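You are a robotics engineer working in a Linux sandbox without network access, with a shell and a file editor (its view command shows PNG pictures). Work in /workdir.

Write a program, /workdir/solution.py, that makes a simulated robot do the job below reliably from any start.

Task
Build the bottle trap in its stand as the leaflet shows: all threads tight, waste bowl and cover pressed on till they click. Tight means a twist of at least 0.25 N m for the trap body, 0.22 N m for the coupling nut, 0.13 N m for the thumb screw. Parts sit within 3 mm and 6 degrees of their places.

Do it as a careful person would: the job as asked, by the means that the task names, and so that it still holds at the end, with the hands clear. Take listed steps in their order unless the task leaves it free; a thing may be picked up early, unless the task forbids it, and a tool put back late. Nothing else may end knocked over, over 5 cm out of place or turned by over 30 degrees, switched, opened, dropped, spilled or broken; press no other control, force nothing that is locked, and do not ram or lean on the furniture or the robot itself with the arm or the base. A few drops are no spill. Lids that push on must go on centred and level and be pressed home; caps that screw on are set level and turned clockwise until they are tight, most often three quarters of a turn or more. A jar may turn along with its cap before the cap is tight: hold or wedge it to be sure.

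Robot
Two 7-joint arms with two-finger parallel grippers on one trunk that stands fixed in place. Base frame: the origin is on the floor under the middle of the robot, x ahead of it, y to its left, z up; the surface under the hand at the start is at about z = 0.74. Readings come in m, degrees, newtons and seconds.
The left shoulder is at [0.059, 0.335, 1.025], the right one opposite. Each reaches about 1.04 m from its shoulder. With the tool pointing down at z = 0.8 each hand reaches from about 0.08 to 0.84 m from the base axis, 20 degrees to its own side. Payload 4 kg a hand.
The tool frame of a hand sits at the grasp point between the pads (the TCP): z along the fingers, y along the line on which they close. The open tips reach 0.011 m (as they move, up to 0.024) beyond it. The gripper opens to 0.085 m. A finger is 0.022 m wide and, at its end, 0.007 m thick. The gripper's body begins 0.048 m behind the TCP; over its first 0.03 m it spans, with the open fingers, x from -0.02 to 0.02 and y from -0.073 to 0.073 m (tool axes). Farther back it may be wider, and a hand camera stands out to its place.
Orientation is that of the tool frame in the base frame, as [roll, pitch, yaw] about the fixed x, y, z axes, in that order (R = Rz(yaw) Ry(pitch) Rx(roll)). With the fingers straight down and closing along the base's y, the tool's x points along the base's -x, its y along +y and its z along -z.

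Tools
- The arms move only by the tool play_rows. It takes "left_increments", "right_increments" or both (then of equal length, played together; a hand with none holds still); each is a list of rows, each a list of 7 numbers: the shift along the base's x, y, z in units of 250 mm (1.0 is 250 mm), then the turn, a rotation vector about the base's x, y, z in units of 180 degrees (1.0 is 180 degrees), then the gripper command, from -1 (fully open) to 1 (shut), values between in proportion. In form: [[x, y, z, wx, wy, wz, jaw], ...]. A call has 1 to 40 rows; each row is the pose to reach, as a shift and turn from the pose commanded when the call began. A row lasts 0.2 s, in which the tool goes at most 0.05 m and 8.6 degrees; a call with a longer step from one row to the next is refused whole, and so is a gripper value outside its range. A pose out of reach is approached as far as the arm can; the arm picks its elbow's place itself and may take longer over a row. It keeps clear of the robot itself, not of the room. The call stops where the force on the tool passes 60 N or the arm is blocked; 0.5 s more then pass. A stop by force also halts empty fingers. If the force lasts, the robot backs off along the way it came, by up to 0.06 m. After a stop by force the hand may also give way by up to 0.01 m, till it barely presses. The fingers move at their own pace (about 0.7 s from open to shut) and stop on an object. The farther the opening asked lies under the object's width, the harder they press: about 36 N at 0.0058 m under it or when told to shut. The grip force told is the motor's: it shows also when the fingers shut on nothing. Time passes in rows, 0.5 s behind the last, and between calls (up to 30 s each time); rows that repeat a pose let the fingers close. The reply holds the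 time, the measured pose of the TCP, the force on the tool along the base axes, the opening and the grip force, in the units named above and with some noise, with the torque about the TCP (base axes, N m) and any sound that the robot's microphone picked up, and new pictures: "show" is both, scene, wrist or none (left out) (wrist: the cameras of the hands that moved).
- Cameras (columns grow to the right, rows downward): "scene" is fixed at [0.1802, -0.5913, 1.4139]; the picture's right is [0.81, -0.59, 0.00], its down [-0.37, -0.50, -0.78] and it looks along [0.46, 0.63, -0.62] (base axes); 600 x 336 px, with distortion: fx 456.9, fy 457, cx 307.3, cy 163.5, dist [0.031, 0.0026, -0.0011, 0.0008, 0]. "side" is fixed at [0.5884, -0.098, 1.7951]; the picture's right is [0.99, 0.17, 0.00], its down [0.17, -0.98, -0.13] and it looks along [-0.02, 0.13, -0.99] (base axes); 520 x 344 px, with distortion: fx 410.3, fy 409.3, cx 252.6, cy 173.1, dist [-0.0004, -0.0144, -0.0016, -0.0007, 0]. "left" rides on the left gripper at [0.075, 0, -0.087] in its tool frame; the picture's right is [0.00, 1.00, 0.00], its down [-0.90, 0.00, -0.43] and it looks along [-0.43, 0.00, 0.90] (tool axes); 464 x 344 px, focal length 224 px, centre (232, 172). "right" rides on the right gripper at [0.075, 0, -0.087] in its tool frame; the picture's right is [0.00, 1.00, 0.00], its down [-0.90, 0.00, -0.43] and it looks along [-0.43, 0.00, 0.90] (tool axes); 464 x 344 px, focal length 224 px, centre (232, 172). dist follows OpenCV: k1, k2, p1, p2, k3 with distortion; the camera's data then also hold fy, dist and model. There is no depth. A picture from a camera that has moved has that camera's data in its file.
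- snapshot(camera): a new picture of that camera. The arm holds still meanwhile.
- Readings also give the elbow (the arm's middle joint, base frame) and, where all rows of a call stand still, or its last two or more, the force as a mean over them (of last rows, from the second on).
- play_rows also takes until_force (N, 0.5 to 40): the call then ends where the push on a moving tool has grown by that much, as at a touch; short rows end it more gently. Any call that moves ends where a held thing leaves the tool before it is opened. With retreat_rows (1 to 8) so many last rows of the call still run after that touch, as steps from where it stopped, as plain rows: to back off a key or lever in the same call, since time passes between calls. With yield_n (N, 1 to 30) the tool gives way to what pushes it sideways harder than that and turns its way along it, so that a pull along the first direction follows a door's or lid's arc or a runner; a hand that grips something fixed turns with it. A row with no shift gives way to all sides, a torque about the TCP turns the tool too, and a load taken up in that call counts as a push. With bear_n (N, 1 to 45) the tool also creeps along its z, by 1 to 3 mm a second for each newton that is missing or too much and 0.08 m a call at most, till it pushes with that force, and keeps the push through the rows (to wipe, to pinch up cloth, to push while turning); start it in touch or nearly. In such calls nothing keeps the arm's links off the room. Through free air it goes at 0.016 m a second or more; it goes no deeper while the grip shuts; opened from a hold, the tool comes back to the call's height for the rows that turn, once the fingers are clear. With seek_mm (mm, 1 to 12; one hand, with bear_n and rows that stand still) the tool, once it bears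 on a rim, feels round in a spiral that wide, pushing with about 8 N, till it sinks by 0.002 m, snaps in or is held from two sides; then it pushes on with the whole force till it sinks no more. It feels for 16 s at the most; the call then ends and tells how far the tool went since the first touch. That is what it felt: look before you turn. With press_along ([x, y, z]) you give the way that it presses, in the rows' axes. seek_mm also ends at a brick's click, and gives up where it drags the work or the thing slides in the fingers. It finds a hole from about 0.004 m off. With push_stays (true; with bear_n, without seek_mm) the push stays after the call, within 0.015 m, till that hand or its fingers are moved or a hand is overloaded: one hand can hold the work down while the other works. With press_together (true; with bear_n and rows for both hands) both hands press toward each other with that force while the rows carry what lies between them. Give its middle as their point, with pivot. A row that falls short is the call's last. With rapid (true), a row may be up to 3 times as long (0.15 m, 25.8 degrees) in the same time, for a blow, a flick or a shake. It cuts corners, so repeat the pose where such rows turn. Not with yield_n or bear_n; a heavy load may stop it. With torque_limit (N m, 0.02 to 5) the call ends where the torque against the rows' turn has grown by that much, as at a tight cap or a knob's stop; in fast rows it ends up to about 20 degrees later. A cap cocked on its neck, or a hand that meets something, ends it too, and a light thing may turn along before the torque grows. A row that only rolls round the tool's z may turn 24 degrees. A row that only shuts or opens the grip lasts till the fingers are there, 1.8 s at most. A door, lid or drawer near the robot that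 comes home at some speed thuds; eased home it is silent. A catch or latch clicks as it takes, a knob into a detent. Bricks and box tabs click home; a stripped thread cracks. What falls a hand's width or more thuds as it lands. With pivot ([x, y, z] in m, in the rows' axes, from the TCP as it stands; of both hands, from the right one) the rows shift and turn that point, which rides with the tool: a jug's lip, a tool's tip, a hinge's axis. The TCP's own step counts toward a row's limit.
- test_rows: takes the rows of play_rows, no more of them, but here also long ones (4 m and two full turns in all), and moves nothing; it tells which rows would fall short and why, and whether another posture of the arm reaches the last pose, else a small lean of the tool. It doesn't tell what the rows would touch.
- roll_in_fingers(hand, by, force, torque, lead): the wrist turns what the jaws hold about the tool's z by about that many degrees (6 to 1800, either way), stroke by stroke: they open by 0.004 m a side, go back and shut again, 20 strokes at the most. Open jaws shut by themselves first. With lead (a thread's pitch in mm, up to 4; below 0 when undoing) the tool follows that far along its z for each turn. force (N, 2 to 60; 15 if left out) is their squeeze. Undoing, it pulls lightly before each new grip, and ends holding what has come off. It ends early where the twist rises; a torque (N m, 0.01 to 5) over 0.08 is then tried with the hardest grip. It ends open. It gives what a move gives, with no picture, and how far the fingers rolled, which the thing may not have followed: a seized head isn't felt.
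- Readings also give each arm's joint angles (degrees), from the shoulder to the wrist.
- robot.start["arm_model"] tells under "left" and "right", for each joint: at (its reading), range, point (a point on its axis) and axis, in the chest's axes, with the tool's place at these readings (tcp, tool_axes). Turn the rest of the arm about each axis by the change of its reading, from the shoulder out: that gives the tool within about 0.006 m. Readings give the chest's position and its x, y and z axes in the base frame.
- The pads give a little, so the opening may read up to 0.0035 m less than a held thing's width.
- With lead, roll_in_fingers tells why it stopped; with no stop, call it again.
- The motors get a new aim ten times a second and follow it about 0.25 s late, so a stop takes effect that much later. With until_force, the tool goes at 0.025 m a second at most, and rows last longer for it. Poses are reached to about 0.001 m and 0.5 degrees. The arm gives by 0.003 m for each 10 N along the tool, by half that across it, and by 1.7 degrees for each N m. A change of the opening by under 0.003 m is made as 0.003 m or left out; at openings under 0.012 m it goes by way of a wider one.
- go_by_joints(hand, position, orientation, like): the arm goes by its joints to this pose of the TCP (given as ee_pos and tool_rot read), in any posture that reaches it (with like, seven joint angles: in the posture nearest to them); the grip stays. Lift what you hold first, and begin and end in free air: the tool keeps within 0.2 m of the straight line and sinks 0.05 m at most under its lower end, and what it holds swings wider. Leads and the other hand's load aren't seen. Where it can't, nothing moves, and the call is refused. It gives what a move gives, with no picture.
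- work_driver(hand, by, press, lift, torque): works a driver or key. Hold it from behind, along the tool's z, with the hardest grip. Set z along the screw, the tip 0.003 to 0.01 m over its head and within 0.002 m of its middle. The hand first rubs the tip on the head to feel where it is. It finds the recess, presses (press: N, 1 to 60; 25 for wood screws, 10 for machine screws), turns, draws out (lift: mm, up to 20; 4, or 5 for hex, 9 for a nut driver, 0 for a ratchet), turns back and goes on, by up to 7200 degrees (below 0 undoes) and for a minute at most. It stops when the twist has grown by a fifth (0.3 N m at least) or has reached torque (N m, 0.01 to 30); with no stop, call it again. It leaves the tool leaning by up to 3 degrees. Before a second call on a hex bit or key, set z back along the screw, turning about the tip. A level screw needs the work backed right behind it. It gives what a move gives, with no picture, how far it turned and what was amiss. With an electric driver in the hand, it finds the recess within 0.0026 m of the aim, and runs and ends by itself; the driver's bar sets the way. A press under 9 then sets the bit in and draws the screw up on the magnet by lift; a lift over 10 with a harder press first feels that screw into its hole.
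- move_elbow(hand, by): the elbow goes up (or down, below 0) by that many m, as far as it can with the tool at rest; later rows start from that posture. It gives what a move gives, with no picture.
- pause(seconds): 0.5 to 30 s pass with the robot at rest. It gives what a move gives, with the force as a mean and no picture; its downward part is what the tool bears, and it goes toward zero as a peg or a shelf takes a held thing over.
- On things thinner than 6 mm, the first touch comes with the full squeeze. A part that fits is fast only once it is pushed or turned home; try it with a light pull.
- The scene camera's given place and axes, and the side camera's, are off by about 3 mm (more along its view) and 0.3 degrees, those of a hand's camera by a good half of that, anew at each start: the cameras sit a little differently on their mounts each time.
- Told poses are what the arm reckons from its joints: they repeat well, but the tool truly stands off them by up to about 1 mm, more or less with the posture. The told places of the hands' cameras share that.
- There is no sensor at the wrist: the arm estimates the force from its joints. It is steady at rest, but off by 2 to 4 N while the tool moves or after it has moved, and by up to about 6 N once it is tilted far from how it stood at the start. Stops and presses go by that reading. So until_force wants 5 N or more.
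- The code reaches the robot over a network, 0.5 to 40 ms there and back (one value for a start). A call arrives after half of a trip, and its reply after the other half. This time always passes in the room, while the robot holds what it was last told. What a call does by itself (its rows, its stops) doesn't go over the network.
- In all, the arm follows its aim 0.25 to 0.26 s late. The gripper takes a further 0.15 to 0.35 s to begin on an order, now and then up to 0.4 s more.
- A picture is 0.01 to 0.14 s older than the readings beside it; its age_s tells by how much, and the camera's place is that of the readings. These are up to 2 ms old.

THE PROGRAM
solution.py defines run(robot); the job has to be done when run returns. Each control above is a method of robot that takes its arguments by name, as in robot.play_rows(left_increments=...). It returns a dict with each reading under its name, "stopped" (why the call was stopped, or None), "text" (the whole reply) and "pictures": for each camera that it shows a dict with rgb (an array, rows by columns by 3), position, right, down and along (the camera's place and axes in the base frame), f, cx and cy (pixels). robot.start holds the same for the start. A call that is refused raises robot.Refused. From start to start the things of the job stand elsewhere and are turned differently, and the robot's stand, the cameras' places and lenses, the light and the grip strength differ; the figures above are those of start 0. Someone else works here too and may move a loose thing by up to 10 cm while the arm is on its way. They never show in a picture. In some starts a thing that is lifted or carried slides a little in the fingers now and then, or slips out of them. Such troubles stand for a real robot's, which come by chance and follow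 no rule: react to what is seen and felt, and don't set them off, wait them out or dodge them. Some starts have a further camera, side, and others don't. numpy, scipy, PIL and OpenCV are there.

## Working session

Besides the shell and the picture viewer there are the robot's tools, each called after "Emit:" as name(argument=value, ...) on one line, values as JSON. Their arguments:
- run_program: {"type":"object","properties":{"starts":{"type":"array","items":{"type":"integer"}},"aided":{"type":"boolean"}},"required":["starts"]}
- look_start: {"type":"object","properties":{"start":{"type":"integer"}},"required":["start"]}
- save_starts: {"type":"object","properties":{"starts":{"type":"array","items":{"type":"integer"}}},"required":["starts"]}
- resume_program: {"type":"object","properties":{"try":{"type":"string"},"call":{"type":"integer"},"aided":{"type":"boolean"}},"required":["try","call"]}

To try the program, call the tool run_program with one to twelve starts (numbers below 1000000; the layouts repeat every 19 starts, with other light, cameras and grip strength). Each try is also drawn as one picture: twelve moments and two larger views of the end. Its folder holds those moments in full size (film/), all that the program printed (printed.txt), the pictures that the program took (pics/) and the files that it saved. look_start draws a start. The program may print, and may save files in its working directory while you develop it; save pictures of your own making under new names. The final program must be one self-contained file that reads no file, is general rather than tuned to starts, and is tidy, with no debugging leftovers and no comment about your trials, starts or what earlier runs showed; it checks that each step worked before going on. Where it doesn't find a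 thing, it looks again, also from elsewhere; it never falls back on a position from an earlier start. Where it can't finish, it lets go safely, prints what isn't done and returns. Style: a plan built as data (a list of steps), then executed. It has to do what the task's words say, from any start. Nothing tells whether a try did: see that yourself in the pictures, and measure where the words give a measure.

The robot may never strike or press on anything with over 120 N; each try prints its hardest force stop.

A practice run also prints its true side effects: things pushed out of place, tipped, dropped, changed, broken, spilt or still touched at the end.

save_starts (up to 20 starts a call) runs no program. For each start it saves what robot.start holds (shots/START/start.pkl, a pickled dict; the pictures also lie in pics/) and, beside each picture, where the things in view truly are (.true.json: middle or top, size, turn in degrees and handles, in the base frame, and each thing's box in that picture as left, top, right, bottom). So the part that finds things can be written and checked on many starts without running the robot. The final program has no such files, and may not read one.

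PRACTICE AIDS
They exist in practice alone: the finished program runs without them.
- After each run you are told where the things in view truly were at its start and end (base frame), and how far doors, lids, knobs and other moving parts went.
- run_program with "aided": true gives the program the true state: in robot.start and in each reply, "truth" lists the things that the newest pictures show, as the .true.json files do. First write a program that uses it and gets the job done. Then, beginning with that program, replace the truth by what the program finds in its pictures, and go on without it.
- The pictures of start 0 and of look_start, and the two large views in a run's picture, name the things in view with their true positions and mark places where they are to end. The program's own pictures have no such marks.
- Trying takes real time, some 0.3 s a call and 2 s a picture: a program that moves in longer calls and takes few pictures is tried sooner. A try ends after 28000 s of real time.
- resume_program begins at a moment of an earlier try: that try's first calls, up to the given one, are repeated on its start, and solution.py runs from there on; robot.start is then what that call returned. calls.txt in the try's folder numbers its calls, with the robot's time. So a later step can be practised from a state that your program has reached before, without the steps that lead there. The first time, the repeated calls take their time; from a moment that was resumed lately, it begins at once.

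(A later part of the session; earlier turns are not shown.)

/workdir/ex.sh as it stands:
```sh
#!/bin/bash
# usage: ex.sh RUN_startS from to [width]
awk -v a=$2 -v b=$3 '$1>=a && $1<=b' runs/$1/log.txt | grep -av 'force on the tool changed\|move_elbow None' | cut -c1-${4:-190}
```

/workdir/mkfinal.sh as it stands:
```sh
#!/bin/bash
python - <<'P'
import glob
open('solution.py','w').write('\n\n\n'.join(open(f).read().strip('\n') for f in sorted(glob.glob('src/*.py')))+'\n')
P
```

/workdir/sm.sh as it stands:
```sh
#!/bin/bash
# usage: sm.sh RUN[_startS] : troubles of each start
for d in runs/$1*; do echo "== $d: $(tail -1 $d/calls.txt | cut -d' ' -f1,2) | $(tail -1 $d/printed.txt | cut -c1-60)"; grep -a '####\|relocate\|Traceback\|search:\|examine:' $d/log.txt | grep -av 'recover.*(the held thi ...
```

```bash
cd /workdir; ./mkfinal.sh; md5sum solution.py cand.py; ./sm.sh 071; echo; grep -a 'left the tool\|thud\|SHORT' runs/071_*/log.txt | cut -c1-170; echo; grep -ah 'carry_low:' runs/071_*/log.txt | awk '{print $4}' | sort | uniq -c
```

```text
28d12140b276a64437a2bcae89b578fa  solution.py
28d12140b276a64437a2bcae89b578fa  cand.py
== runs/071_start137: 1458 2075.5 | The bottle trap is built.
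147 the cup seal has left the fingers
166 examine: False 0.08/0.56 ABSENT TRUE [686. 78.] yaw -92.0 tilt 0 z [0.763, 0.768]
181 search: [cup seal, [686.1 78.2 763.3] yaw 0.0 tilt 0.0, TRUE [686. 78.] yaw -92.0 tilt 0 z [0.763, 0.768]]
241 examine: False 0.59/0.56 [635.7 -48.8 824.4] yaw 15.3 tilt 12.9 TRUE [636. -49.] yaw -77.0 tilt 13 z [0.814, 0.838]
241 Misplacedthe cup seal does not sit right
270 examine: True 0.65/0.56 [635.9 -48.6 816.1] yaw 14.8 tilt 0.0 TRUE [636. -48.] yaw -76.0 tilt 0 z [0.816, 0.821]
270 relocate trap body, {upright: True}
270 relocate trap body, {}
314 search: [trap body, [503.1 134.4 787.8] yaw -11.4 tilt 91.2, TRUE [515. 92.] yaw -12.0 tilt 90 z [0.741, 0.821]]
314 relocate trap body, {upright: True}
336 search: [coupling nut, [594.8 300.4 756.3] yaw -3.1 tilt 0.0, TRUE [595. 300.] yaw -111.0 tilt 0 z [0.756, 0.785], dip pipe, [600.7
336 moved: coupling nut, dip pipe
339 relocate trap body, {upright: True}
358 search: [coupling nut, [594.9 300.5 756.3] yaw -7.6 tilt 0.1, TRUE [595. 300.] yaw -111.0 tilt 0 z [0.756, 0.785]]
358 moved: coupling nut
361 relocate trap body, {upright: True}
409 search: [trap body, [532.7 67.8 756.3] yaw -180.0 tilt 0.1, TRUE [533. 67.] yaw -180.0 tilt 0 z [0.756, 0.832]]
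652 examine: True 0.80/0.62 [636.8 -48.9 899.7] yaw -0.1 tilt 0.0 TRUE [637. -48.] yaw -84.0 tilt 0 z [0.9, 0.907]
697 examine: True 0.77/0.67 [636.1 -48.4 906.7] yaw -29.9 tilt 0.0 TRUE [637. -49.] yaw -122.0 tilt 0 z [0.907, 0.912]
967 examine: True 0.61/0.71 [636.9 -48.9 974.1] yaw -0.0 tilt 0.0 TRUE [638. -48.] yaw -92.0 tilt 0 z [0.974, 0.979]
1013 examine: True 0.71/0.79 [636.7 -48.6 978.9] yaw 15.0 tilt 0.0 TRUE [637. -48.] yaw -75.0 tilt 0 z [0.979, 0.983]
1056 relocate thumb screw, {}
1104 search: [thumb screw, [ 670.6 -308.1 764.9] yaw 128.7 tilt 90.0, TRUE [ 653. -322.] yaw -52.0 tilt 90 z [0.754, 0.775]]
1162 examine: True 0.67/0.64 [636.4 -47.9 963.7] yaw -45.2 tilt 0.0 TRUE [637. -48.] yaw -147.0 tilt 0 z [0.964, 1.007]
== runs/071_start138: 1303 1760.0 | The bottle trap is built.
188 examine: False 0.60/0.56 [636.5 -49. 828.4] yaw -16.4 tilt 19.5 TRUE [635. -50.] yaw -100.0 tilt 19 z [0.814, 0.845]
188 Misplacedthe cup seal does not sit right
218 examine: True 0.69/0.56 [635.9 -49.2 816.1] yaw -14.8 tilt 0.0 TRUE [635. -49.] yaw -101.0 tilt 0 z [0.816, 0.821]
218 relocate trap body, {upright: True}
260 search: [trap body, [ 498.1 -164.8 756.3] yaw 30.9 tilt 0.1, TRUE [ 498. -164.] yaw 31.0 tilt 0 z [0.756, 0.832]]
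500 examine: True 0.81/0.60 [636.8 -48.5 899.7] yaw 15.0 tilt 0.0 TRUE [635. -49.] yaw -68.0 tilt 0 z [0.9, 0.907]
550 examine: True 0.76/0.67 [636.8 -49. 906.7] yaw -29.9 tilt 0.0 TRUE [636. -49.] yaw -121.0 tilt 0 z [0.907, 0.912]
803 the waste gasket has left the fingers
821 examine: True 0.69/0.78 [637.1 -48.6 974.1] yaw 0.2 tilt 0.0 TRUE [637. -49.] yaw -87.0 tilt 0 z [0.974, 0.979]
873 examine: True 0.77/0.78 [637.3 -48.6 978.9] yaw 15.0 tilt 0.0 TRUE [637. -48.] yaw -76.0 tilt 0 z [0.979, 0.983]
898 the waste strainer has left the fingers
916 examine: False 0.47/0.81 ABSENT TRUE [ 542. -233.] yaw -50.0 tilt 0 z [0.756, 0.775]
929 search: [waste strainer, [ 541.7 -233.3 756.2] yaw 0.0 tilt 0.0, TRUE [ 542. -233.] yaw -50.0 tilt 0 z [0.756, 0.775]]
1037 examine: True 0.71/0.67 [638. -49. 963.7] yaw -29.9 tilt 0.0 TRUE [637. -49.] yaw -132.0 tilt 0 z [0.964, 1.007]
== runs/071_start140: 1170 1564.1 | The bottle trap is built.
169 examine: False 0.58/0.58 [586.2 2.1 825.8] yaw -15.1 tilt 13.0 TRUE [586. 1.] yaw -101.0 tilt 13 z [0.816, 0.84]
169 Misplacedthe cup seal does not sit right
202 examine: True 0.61/0.58 [586.3 2. 816.1] yaw -14.7 tilt 0.0 TRUE [586. 1.] yaw -102.0 tilt 0 z [0.816, 0.821]
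421 examine: True 0.80/0.61 [586.4 2.1 899.7] yaw -44.8 tilt 0.0 TRUE [587. 1.] yaw -130.0 tilt 0 z [0.9, 0.907]
472 examine: True 0.78/0.67 [586.6 2.1 906.7] yaw -149.9 tilt 0.0 TRUE [587. 1.] yaw 121.0 tilt 0 z [0.907, 0.912]
779 examine: True 0.58/0.79 [587. 0.7 974.1] yaw 0.4 tilt 0.0 TRUE [587. 0.] yaw -90.0 tilt 0 z [0.974, 0.979]
815 examine: True 0.67/0.80 [587.1 0.8 978.9] yaw 15.1 tilt 0.0 TRUE [587. 1.] yaw -75.0 tilt 0 z [0.979, 0.983]
910 examine: True 0.63/0.57 [588.2 1.4 963.7] yaw 15.3 tilt 0.0 TRUE [587. 0.] yaw -93.0 tilt 0 z [0.964, 1.007]
== runs/071_start141: 1408 1966.3 | The bottle trap is built.
127 relocate cup seal, {}
173 search: [cup seal, [565.4 13.6 756.3] yaw 0.0 tilt 0.0, TRUE [565. 13.] yaw -34.0 tilt 0 z [0.756, 0.761]]
197 the cup seal has left the fingers
216 examine: False 0.09/0.62 ABSENT TRUE [559. 13.] yaw -35.0 tilt 0 z [0.756, 0.761]
231 search: [cup seal, [559.3 13.3 756.3] yaw 0.0 tilt 0.0, TRUE [559. 13.] yaw -35.0 tilt 0 z [0.756, 0.761]]
278 examine: False 0.53/0.62 [ 686.3 -100.1 829.3] yaw 46.5 tilt 17.7 TRUE [685. -99.] yaw 10.0 tilt 18 z [0.816, 0.845]
278 Misplacedthe cup seal does not sit right
307 examine: True 0.68/0.62 [ 686.5 -100. 816. ] yaw 45.1 tilt 0.0 TRUE [686. -99.] yaw 9.0 tilt 0 z [0.816, 0.821]
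307 relocate trap body, {upright: True}
352 search: [trap body, [647.6 23.5 756.4] yaw 89.4 tilt 0.1, TRUE [648. 23.] yaw 89.0 tilt 0 z [0.756, 0.832]]
609 examine: True 0.82/0.57 [ 686.6 -100.2 899.6] yaw 15.1 tilt 0.0 TRUE [687. -99.] yaw -69.0 tilt 0 z [0.9, 0.907]
657 examine: True 0.78/0.61 [686.6 -99.8 906.6] yaw 30.1 tilt 0.0 TRUE [686. -99.] yaw -60.0 tilt 0 z [0.907, 0.912]
873 the waste gasket has left the fingers
890 examine: False 0.04/0.77 ABSENT TRUE [ 695. -240.] yaw -145.0 tilt 176 z [0.762, 0.773]
903 search: [waste gasket, [ 695.4 -241.4 763.3] yaw -0.0 tilt 0.0, TRUE [ 695. -240.] yaw -145.0 tilt 176 z [0.762, 0.773]]
960 examine: True 0.67/0.77 [686.8 -99.3 974. ] yaw -44.7 tilt 0.0 TRUE [686. -98.] yaw -178.0 tilt 180 z [0.974, 0.979]
1004 examine: True 0.74/0.79 [686.8 -99.2 978.8] yaw -0.1 tilt 0.0 TRUE [686. -98.] yaw -95.0 tilt 0 z [0.979, 0.983]
1139 examine: True 0.69/0.68 [685.7 -99.7 963.6] yaw -0.4 tilt 0.0 TRUE [686. -98.] yaw -107.0 tilt 0 z [0.964, 1.007]
== runs/071_start142: 1259 1704.2 | The bottle trap is built.
192 examine: True 0.69/0.58 [586.8 0.3 816.1] yaw -14.7 tilt 0.0 TRUE [586. 1.] yaw -105.0 tilt 0 z [0.816, 0.821]
420 examine: True 0.80/0.61 [587.2 1.1 899.7] yaw -44.9 tilt 0.0 TRUE [587. 1.] yaw -144.0 tilt 0 z [0.9, 0.907]
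465 examine: True 0.76/0.68 [587.3 1.1 906.7] yaw -149.8 tilt 0.0 TRUE [587. 1.] yaw 121.0 tilt 0 z [0.907, 0.912]
721 the waste gasket has left the fingers
738 examine: False 0.00/0.80 ABSENT TRUE [ 546. -116.] yaw -78.0 tilt 0 z [0.763, 0.768]
754 search: [waste gasket, [ 546.8 -116.9 763.3] yaw -0.0 tilt 0.0, TRUE [ 546. -116.] yaw -78.0 tilt 0 z [0.763, 0.768]]
808 examine: True 0.60/0.80 [588.1 0.9 974.1] yaw -15.7 tilt 0.0 TRUE [587. 2.] yaw -94.0 tilt 0 z [0.974, 0.979]
862 examine: True 0.73/0.82 [588.9 0.1 978.9] yaw 14.2 tilt 0.0 TRUE [588. 2.] yaw -76.0 tilt 0 z [0.979, 0.983]
899 relocate thumb screw, {}
921 search: [thumb screw, [ 597.5 -252.1 764.9] yaw -22.8 tilt 90.0, TRUE [ 605. -230.] yaw 158.0 tilt 90 z [0.755, 0.775]]
921 moved: thumb screw
990 examine: True 0.67/0.68 [589.7 -0.2 963.7] yaw -30.6 tilt 0.0 TRUE [588. 1.] yaw -130.0 tilt 0 z [0.964, 1.007]
== runs/071_start143: 1388 1954.1 | The bottle trap is built.
182 examine: False 0.48/0.49 [634.7 50.8 828.6] yaw -16.2 tilt 18.3 TRUE [635. 51.] yaw -103.0 tilt 18 z [0.816, 0.845]
182 Misplacedthe cup seal does not sit right
212 examine: False 0.66/0.49 [635.7 51. 825.2] yaw -15.0 tilt 8.4 TRUE [637. 51.] yaw -104.0 tilt 9 z [0.819, 0.836]
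212 Misplacedthe cup seal does not sit right
245 examine: True 0.64/0.49 [634.9 50.2 816.2] yaw -14.7 tilt 0.0 TRUE [636. 51.] yaw -104.0 tilt 0 z [0.816, 0.821]
245 relocate trap body, {upright: True}
245 relocate trap body, {}
288 search: [trap body, [489.7 202.3 787.6] yaw 5.1 tilt 90.9, TRUE [513. 166.] yaw 4.0 tilt 90 z [0.741, 0.821]]
288 relocate trap body, {upright: True}
334 search: [trap body, [492.2 135.3 756.1] yaw 2.3 tilt 0.0, TRUE [493. 135.] yaw 2.0 tilt 0 z [0.756, 0.832]]
356 search: [trap body, [531.3 172. 756.2] yaw 3.6 tilt 0.1, TRUE [532. 173.] yaw 4.0 tilt 0 z [0.756, 0.832]]
356 moved: trap body
605 examine: True 0.79/0.59 [635.6 50. 899.8] yaw -45.0 tilt 0.0 TRUE [637. 50.] yaw -127.0 tilt 0 z [0.9, 0.907]
659 examine: True 0.74/0.66 [635.8 50.1 906.8] yaw -150.2 tilt 0.0 TRUE [637. 49.] yaw 121.0 tilt 0 z [0.907, 0.912]
901 examine: False 0.61/0.80 [635.7 49.9 979. ] yaw -15.1 tilt 8.2 TRUE [636. 50.] yaw -105.0 tilt 9 z [0.973, 0.989]
901 Misplacedthe waste gasket does not sit right
929 examine: True 0.60/0.80 [636.3 50.8 974.2] yaw -14.8 tilt 0.0 TRUE [637. 51.] yaw -107.0 tilt 0 z [0.974, 0.979]
983 examine: True 0.76/0.80 [636. 50.1 979. ] yaw 0.0 tilt 0.0 TRUE [638. 51.] yaw -91.0 tilt 0 z [0.979, 0.983]
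1092 examine: True 0.69/0.62 [637.3 49. 963.8] yaw -29.9 tilt 0.0 TRUE [638. 51.] yaw -102.0 tilt 0 z [0.964, 1.007]
== runs/071_start144: 1314 1918.8 | The bottle trap is built.
181 examine: True 0.72/0.56 [636.7 -47. 816. ] yaw -29.8 tilt 0.0 TRUE [637. -49.] yaw -121.0 tilt 0 z [0.816, 0.821]
181 relocate trap body, {upright: True}
181 relocate trap body, {}
205 the trap body has left the fingers
210 it fell short
214 relocate trap body, {upright: True}
214 relocate trap body, {}
231 search: [trap body, [711.1 142.8 788.4] yaw 176.9 tilt 91.1, TRUE [694. 181.] yaw 176.0 tilt 90 z [0.741, 0.821]]
231 moved: trap body
234 relocate trap body, {upright: True}
234 relocate trap body, {}
279 search: [trap body, [550.4 85.4 788.2] yaw -93.9 tilt 91.2, TRUE [510. 67.] yaw -95.0 tilt 90 z [0.741, 0.821]]
279 relocate trap body, {upright: True}
328 search: [trap body, [532.3 70.5 756.5] yaw -178.7 tilt 0.1, TRUE [532. 68.] yaw -179.0 tilt 0 z [0.756, 0.832]]
523 examine: True 0.83/0.61 [636.7 -47.7 899.6] yaw 0.0 tilt 0.0 TRUE [637. -48.] yaw -87.0 tilt 0 z [0.9, 0.907]
577 examine: True 0.76/0.67 [637.1 -47.2 906.6] yaw -30.0 tilt 0.0 TRUE [638. -49.] yaw -121.0 tilt 0 z [0.907, 0.912]
827 the waste gasket has left the fingers
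844 examine: False 0.04/0.80 ABSENT TRUE [ 598. -179.] yaw -90.0 tilt 0 z [0.763, 0.768]
857 search: [waste gasket, [ 597.7 -178.2 763.4] yaw 0.0 tilt 0.0, TRUE [ 598. -179.] yaw -90.0 tilt 0 z [0.763, 0.768]]
912 examine: True 0.69/0.80 [637.2 -48.5 974. ] yaw -44.8 tilt 0.0 TRUE [637. -49.] yaw -132.0 tilt 0 z [0.974, 0.979]
957 examine: True 0.77/0.81 [637.4 -48.6 978.8] yaw 14.9 tilt 0.0 TRUE [637. -48.] yaw -75.0 tilt 0 z [0.979, 0.983]
1062 examine: True 0.64/0.70 [636.9 -48.4 963.6] yaw -30.0 tilt 0.0 TRUE [637. -48.] yaw -138.0 tilt 0 z [0.964, 1.007]
== runs/071_start145: 1164 1528.4 | The bottle trap is built.
177 examine: False 0.66/0.56 [585.1 0.5 828.3] yaw -15.7 tilt 11.8 TRUE [586. 0.] yaw -104.0 tilt 13 z [0.818, 0.842]
177 Misplacedthe cup seal does not sit right
210 examine: True 0.71/0.56 [585.4 0.4 816.1] yaw -14.7 tilt 0.0 TRUE [586. 1.] yaw -104.0 tilt 0 z [0.816, 0.821]
454 examine: True 0.80/0.60 [585.4 0.7 899.7] yaw -45.1 tilt 0.0 TRUE [586. 1.] yaw -127.0 tilt 0 z [0.9, 0.907]
496 examine: True 0.75/0.65 [585.1 0.2 906.7] yaw -30.1 tilt 0.0 TRUE [585. 0.] yaw -121.0 tilt 0 z [0.907, 0.912]
745 examine: True 0.67/0.74 [585.8 -1. 974.1] yaw 105.4 tilt 0.0 TRUE [586. -1.] yaw 18.0 tilt 0 z [0.974, 0.979]
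785 examine: True 0.72/0.80 [585.8 -1.1 978.9] yaw 15.2 tilt 0.0 TRUE [587. 0.] yaw -75.0 tilt 0 z [0.979, 0.983]
887 examine: True 0.66/0.60 [586.7 -1.4 963.7] yaw -29.7 tilt 0.0 TRUE [587. 0.] yaw -135.0 tilt 0 z [0.964, 1.007]
== runs/071_start146: 1343 1891.4 | The bottle trap is built.
56 the trap cup has left the fingers
73 examine: False 0.02/0.81 ABSENT TRUE [533. 155.] yaw -58.0 tilt 0 z [0.756, 0.814]
89 search: [trap cup, [533.2 154.7 756.3] yaw 32.9 tilt 0.2, TRUE [533. 155.] yaw -58.0 tilt 0 z [0.756, 0.814]]
230 examine: False 0.68/0.56 [586.3 0.9 828.7] yaw -15.2 tilt 15.3 TRUE [586. 2.] yaw -103.0 tilt 15 z [0.82, 0.84]
230 Misplacedthe cup seal does not sit right
259 examine: True 0.67/0.56 [585.6 -0.4 816.1] yaw -15.2 tilt 0.0 TRUE [586. 0.] yaw -103.0 tilt 0 z [0.816, 0.821]
259 relocate trap body, {upright: True}
259 relocate trap body, {}
307 search: [trap body, [493.2 171.1 788.6] yaw -73.6 tilt 91.8, TRUE [461. 142.] yaw -74.0 tilt 90 z [0.741, 0.821]]
307 relocate trap body, {upright: True}
351 search: [trap body, [455. 153.1 756.3] yaw 61.0 tilt 0.2, TRUE [455. 154.] yaw 61.0 tilt 0 z [0.756, 0.832]]
599 examine: False 0.71/0.62 [585.3 0.4 945.8] yaw -45.3 tilt 12.5 TRUE [586. 1.] yaw -145.0 tilt 13 z [0.938, 0.958]
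599 Misplacedthe pipe washer does not sit right
630 examine: True 0.78/0.62 [584.9 -0. 899.7] yaw -44.8 tilt 0.0 TRUE [585. 2.] yaw -151.0 tilt 0 z [0.9, 0.907]
683 examine: True 0.76/0.62 [586. 1. 906.7] yaw -29.8 tilt 0.0 TRUE [586. 1.] yaw -120.0 tilt 0 z [0.907, 0.912]
931 examine: True 0.69/0.78 [585.9 0.1 974.1] yaw -15.0 tilt 0.0 TRUE [587. 1.] yaw -106.0 tilt 0 z [0.974, 0.979]
983 examine: True 0.71/0.79 [586. 0.1 978.9] yaw 15.2 tilt 0.0 TRUE [587. 2.] yaw -75.0 tilt 0 z [0.979, 0.983]
1086 examine: True 0.65/0.66 [585.3 0.3 963.7] yaw 0.1 tilt 0.0 TRUE [587. 1.] yaw -106.0 tilt 0 z [0.964, 1.007]
== runs/071_start147: 1328 1772.9 | The bottle trap is built.
184 examine: False 0.61/0.58 [584.9 2.2 829.6] yaw -30.6 tilt 18.9 TRUE [585. 1.] yaw -119.0 tilt 19 z [0.814, 0.847]
184 Misplacedthe cup seal does not sit right
213 examine: True 0.67/0.58 [584.8 1.9 816.1] yaw -29.7 tilt 0.0 TRUE [586. 2.] yaw -120.0 tilt 0 z [0.816, 0.821]
213 relocate trap body, {upright: True}
213 relocate trap body, {}
253 search: [trap body, [476.2 183.1 788.9] yaw -8.8 tilt 91.4, TRUE [491. 140.] yaw -10.0 tilt 90 z [0.741, 0.821]]
253 relocate trap body, {upright: True}
304 search: [trap body, [454. 157.2 756.4] yaw 62.0 tilt 0.1, TRUE [456. 156.] yaw 62.0 tilt 0 z [0.756, 0.832]]
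550 examine: True 0.80/0.62 [585.7 2.2 899.7] yaw -44.8 tilt 0.0 TRUE [587. 1.] yaw -138.0 tilt 0 z [0.9, 0.907]
598 examine: True 0.76/0.69 [585.8 2.3 906.7] yaw -29.9 tilt 0.0 TRUE [587. 2.] yaw -120.0 tilt 0 z [0.907, 0.912]
878 examine: True 0.69/0.80 [585.5 0. 974.1] yaw -14.9 tilt 0.0 TRUE [586. 0.] yaw -103.0 tilt 0 z [0.974, 0.979]
924 examine: True 0.72/0.80 [585.7 0.2 978.9] yaw 15.0 tilt 0.0 TRUE [586. 1.] yaw -75.0 tilt 0 z [0.979, 0.983]
968 relocate thumb screw, {}
1004 search: [thumb screw, [ 462.4 -272.5 764.9] yaw 176.3 tilt 90.0, TRUE [ 462. -295.] yaw -4.0 tilt 90 z [0.755, 0.775]]
1064 examine: True 0.70/0.65 [585.4 -0. 963.7] yaw -29.8 tilt 0.0 TRUE [587. 0.] yaw -124.0 tilt 0 z [0.964, 1.007]

runs/071_start137/log.txt: 147  233.9      ! play_rows stopped in row 4 (left hand): the held thing left the tool; the commanded pose is now the measured one
runs/071_start137/log.txt: 147  233.9      SHORT l [664.3  74.5 819.4] F[-1.2 -1.2  0.5] T[ 0.11 -0.11 -0.04] w 0.0 g 24 near 3 4 [664.3  74.3 819.1] gap [0.42 0.09] post
runs/071_start138/log.txt: 803 1055.2      ! play_rows stopped in row 1 (right hand): the held thing left the tool; the commanded pose is now the measured one
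runs/071_start138/log.txt: 803 1055.2      SHORT r [ 604.5  -52.3 1003.1] F[ 1.2 -1.1 -0.3] T[ 0.01  0.09 -0.08] w 0.0 g 26 near 0 1 [ 605.   -51.7 1007.4] gap [4.43 0.6 
runs/071_start138/log.txt: 898 1169.4      ! play_rows stopped in row 12 (right hand): the held thing left the tool; the commanded pose is now the measured one
runs/071_start138/log.txt: 898 1169.4      SHORT r [ 547.2 -220.3  846.4] F[ 0.9 -0.9 -0.2] T[ 0.02 -0.06 -0.01] w 35.3 g 2 near 10 19 [ 546.  -222.7  847.2] gap [2.85 2.
runs/071_start141/log.txt: 197  317.8      ! play_rows stopped in row 4 (right hand): the held thing left the tool; the commanded pose is now the measured one
runs/071_start141/log.txt: 197  317.8      SHORT r [539.2  18.  811.9] F[ 1.2 -0.9 -2.2] T[ 0.2   0.07 -0.15] w 0.0 g 29 near 3 4 [539.2  18.4 811.5] gap [0.55 0.25] post
runs/071_start141/log.txt: 873 1223.5    ! play_rows stopped in row 7 (right hand): the held thing left the tool; the commanded pose is now the measured one heard: thud
runs/071_start141/log.txt: 873 1223.5    SHORT r [ 652.9 -171.6 1027.7] F[-0.4 -0.3 -1.3] T[ 0.14 -0.02 -0.01] w 0.0 g 28 near 5 8 [ 650.2 -179.  1027.7] gap [7.87 0.18] 
runs/071_start142/log.txt: 721  935.0      ! play_rows stopped in row 4 (right hand): the held thing left the tool; the commanded pose is now the measured one
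runs/071_start142/log.txt: 721  935.0      SHORT r [ 526.3 -131.5  819.9] F[-0.3 -1.2  2.1] T[ 0.05 -0.07  0.09] w 0.0 g 25 near 3 4 [ 526.6 -131.2  819.4] gap [0.67 0.38
runs/071_start144/log.txt: 205  325.8        ! play_rows stopped in row 4 (left hand): the held thing left the tool; the commanded pose is now the measured one
runs/071_start144/log.txt: 205  325.8        SHORT l [711.8 163.7 828.4] F[-1.1 -1.2  0.2] T[ 0.18 -0.15 -0.18] w 44.9 g 2 near 3 4 [712.4 163.6 827.5] gap [1.12 0.57] po
runs/071_start144/log.txt: 210  331.4      SHORT l [711.4 163.8 893.1] F[-1.2 -1.   0.5] T[ 0.16 -0.18 -0.16] w 10.0 g 0 near 2 4 [713.9 162.6 888.3] gap [5.53 0.73] post
runs/071_start144/log.txt: 827 1246.1      ! play_rows stopped in row 4 (right hand): the held thing left the tool; the commanded pose is now the measured one
runs/071_start144/log.txt: 827 1246.1      SHORT r [ 576.1 -186.   818. ] F[0.  1.3 1.3] T[-0.3   0.06 -0.02] w 0.0 g 26 near 3 4 [ 576.1 -185.7  819.4] gap [1.44 0.42] p
runs/071_start146/log.txt:  56  130.9      ! play_rows stopped in row 4 (left hand): the held thing left the tool; the commanded pose is now the measured one
runs/071_start146/log.txt:  56  130.9      SHORT l [537.5 131.9 969. ] F[ 1.4  2.3 -1.7] T[-0.3   0.05 -0.15] w 25.2 g 1 near 3 14 [539.4 128.2 968.3] gap [4.2  3.37] pos

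    104 False
     52 True
```

```bash
cd /workdir; ./ex.sh 071_start138 765 822 230; echo; ./ex.sh 071_start144 181 232 260
```

```text
 765 1022.5  place ==== waste gasket
 765 1022.5    pick waste gasket right pitch 0 w 8 cost 4.1 posture [  0.55  47.51 -73.13] -> [  0.69  89.75 -62.6 ]
 768 1025.2      confirm: 0.62/0.78 [ 601.7 -179.3  763.2] yaw 0.0 tilt 0.0 TRUE [ 601. -179.] yaw -90.0 tilt 0 z [0.763, 0.768]
 771 1028.1      confirm: 0.83/0.78 [ 601.8 -179.6  763.3] yaw 0.0 tilt 0.0 TRUE [ 601. -179.] yaw -90.0 tilt 0 z [0.763, 0.768]
 787 1041.0      grip: r [ 576.  -179.9  789.4] F[ 1.6 -0.7 -0.5] T[ 0.01  0.04 -0.15] w 7.2 g 33
 788 1042.3    carry_low: False [ 602.1 -179.3  794. ] from axis 135
 791 1045.7    check_held: in hand [ 1.2 26.9 38. ] axis [  0.33   8.58 -56.65] | [ 638.2 -102.1  987.5] yaw 0.2 tilt 8.5 TRUE [638. -95.] yaw -76.0 tilt 19 z [0.983, 1.01]
 791 1045.7    find_tower: shown 0.45 stand 0.76 yaw -0.0/-90.0 | waste bowl 0.68 [637.5 -48.3 933.7] yaw -0.0 tilt 0.0 TRUE [637. -49.] yaw -37.0 tilt 0 z [0.934, 0.982]
 795 1049.0    check_held: in hand [ 3.2 29.6 36.2] axis [  0.3    4.71 -57.11] | [639.9 -46.4 992.1] yaw -0.0 tilt 4.1 TRUE [635. -41.] yaw -73.0 tilt 17 z [0.985, 1.012]
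 803 1055.2      ! play_rows stopped in row 1 (right hand): the held thing left the tool; the commanded pose is now the measured one
 803 1055.2      SHORT r [ 604.5  -52.3 1003.1] F[ 1.2 -1.1 -0.3] T[ 0.01  0.09 -0.08] w 0.0 g 26 near 0 1 [ 605.   -51.7 1007.4] gap [4.43 0.6 ] posture [  0.66  81.4  -61.37] last [ 605.   -51.7 1007.4] [  0.66  81.4  -61.37] q 
 803 1055.2  recover #### Trouble('the waste gasket has left the fingers')
 805 1057.3    let_go  part [636.7 -48.7 969.3] yaw 0.2 tilt 0.5
 821 1081.3      find_tower: shown 0.63 stand 0.81 yaw -0.0/-90.0 | waste bowl 0.39 [637.1 -48.6 934.2] yaw -0.0 tilt 0.0 TRUE [637. -49.] yaw -36.0 tilt 0 z [0.934, 0.982]
 821 1081.3    examine: True 0.69/0.78 [637.1 -48.6 974.1] yaw 0.2 tilt 0.0 TRUE [637. -49.] yaw -87.0 tilt 0 z [0.974, 0.979]
 821 1081.3  place ==== waste gasket
 821 1081.3  place ==== fibre washer
 821 1081.3    pick fibre washer right pitch 0 w 60 cost 4.6 posture [  0.66  64.5  -61.15] -> [  0.71  94.68 -63.67]

 181  270.1      find_tower: shown 0.63 stand 0.80 yaw -0.0/-90.0 | trap cup 0.62 [636.7 -47.  775.9] yaw 60.1 tilt 0.0 TRUE [636. -49.] yaw -30.0 tilt 0 z [0.776, 0.834]
 181  270.1    examine: True 0.72/0.56 [636.7 -47.  816. ] yaw -29.8 tilt 0.0 TRUE [637. -49.] yaw -121.0 tilt 0 z [0.816, 0.821]
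 181  270.1  place ==== trap body
 181  270.1    relocate ('trap body', {'upright': True})
 181  270.1    relocate ('trap body', {})
 181  270.1      pick trap body left pitch 90 w 59 cost 4.3 posture [ 0.68 70.57 80.57] -> [  0.53  45.65 -53.87]
 185  307.7        confirm: 0.82/0.83 [711.2 148.2 788.7] yaw 175.8 tilt 90.8 TRUE [695. 187.] yaw 175.0 tilt 90 z [0.741, 0.821]
 188  309.8        confirm: 0.77/0.83 [711.  147.5 788.6] yaw 175.5 tilt 90.8 TRUE [695. 187.] yaw 175.0 tilt 90 z [0.741, 0.821]
 204  324.5        grip: l [712.3 164.1 798.8] F[-0.7 -0.3  1.9] T[ 0.07 -0.08 -0.13] w 58.8 g 32
 205  325.8        ! play_rows stopped in row 4 (left hand): the held thing left the tool; the commanded pose is now the measured one
 205  325.8        SHORT l [711.8 163.7 828.4] F[-1.1 -1.2  0.2] T[ 0.18 -0.15 -0.18] w 44.9 g 2 near 3 4 [712.4 163.6 827.5] gap [1.12 0.57] posture [ 0.68 74.43 80.6 ] last [712.4 163.6 827.5] [ 0.68 74.43 80.6 ] q [ 10.4  62.1 -10.3  44.3   8.6  74.   76.6]
 205  325.8  recover #### Trouble('the trap body has left the fingers')
 207  327.8    let_go  part [712.6 146.  828.7] yaw 175.5 tilt 91.0
 210  331.4      SHORT l [711.4 163.8 893.1] F[-1.2 -1.   0.5] T[ 0.16 -0.18 -0.16] w 10.0 g 0 near 2 4 [713.9 162.6 888.3] gap [5.53 0.73] posture [ 0.69 81.58 79.94] last [713.9 162.6 904.7] [ 0.7 84.1 79.9] q [ 10.8  59.6 -10.6  37.8   8.3  83.2  77. ] elbo
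 210  331.4  recover #### Trouble('the left hand did not arrive (it fell short)')
 214  337.4  place ==== trap body
 214  337.4    relocate ('trap body', {'upright': True})
 214  337.4    relocate ('trap body', {})
 214  337.4      pick trap body left pitch 90 w 59 cost 4.7 posture [  0.69  75.76 -99.4 ] -> [ 0.5  42.65 66.65]
 218  374.4          search ['trap body']
 231  390.6          search: [('trap body', '[711.1 142.8 788.4] yaw 176.9 tilt 91.1', 'TRUE [694. 181.] yaw 176.0 tilt 90 z [0.741, 0.821]')]
 231  390.6  recover #### Trouble('moved: trap body')
```

```bash
cd /workdir; cp solution.py final_v2.py; md5sum solution.py; grep -n 'open(\|truth\|pickle\|log(' solution.py; python -m pyflakes solution.py 2>&1 | head
```

```text
28d12140b276a64437a2bcae89b578fa  solution.py
416:# log(red/green), log(blue/green), their spread, and the range of log brightness, with the board at BOARD_RGB
482:            red, green, blue = cv2.split(np.log(self.image + 8))
495:        smooth = np.log(cv2.GaussianBlur(self.image, (0, 0), 0.5) + 25)
python3.13: No module named pyflakes
```

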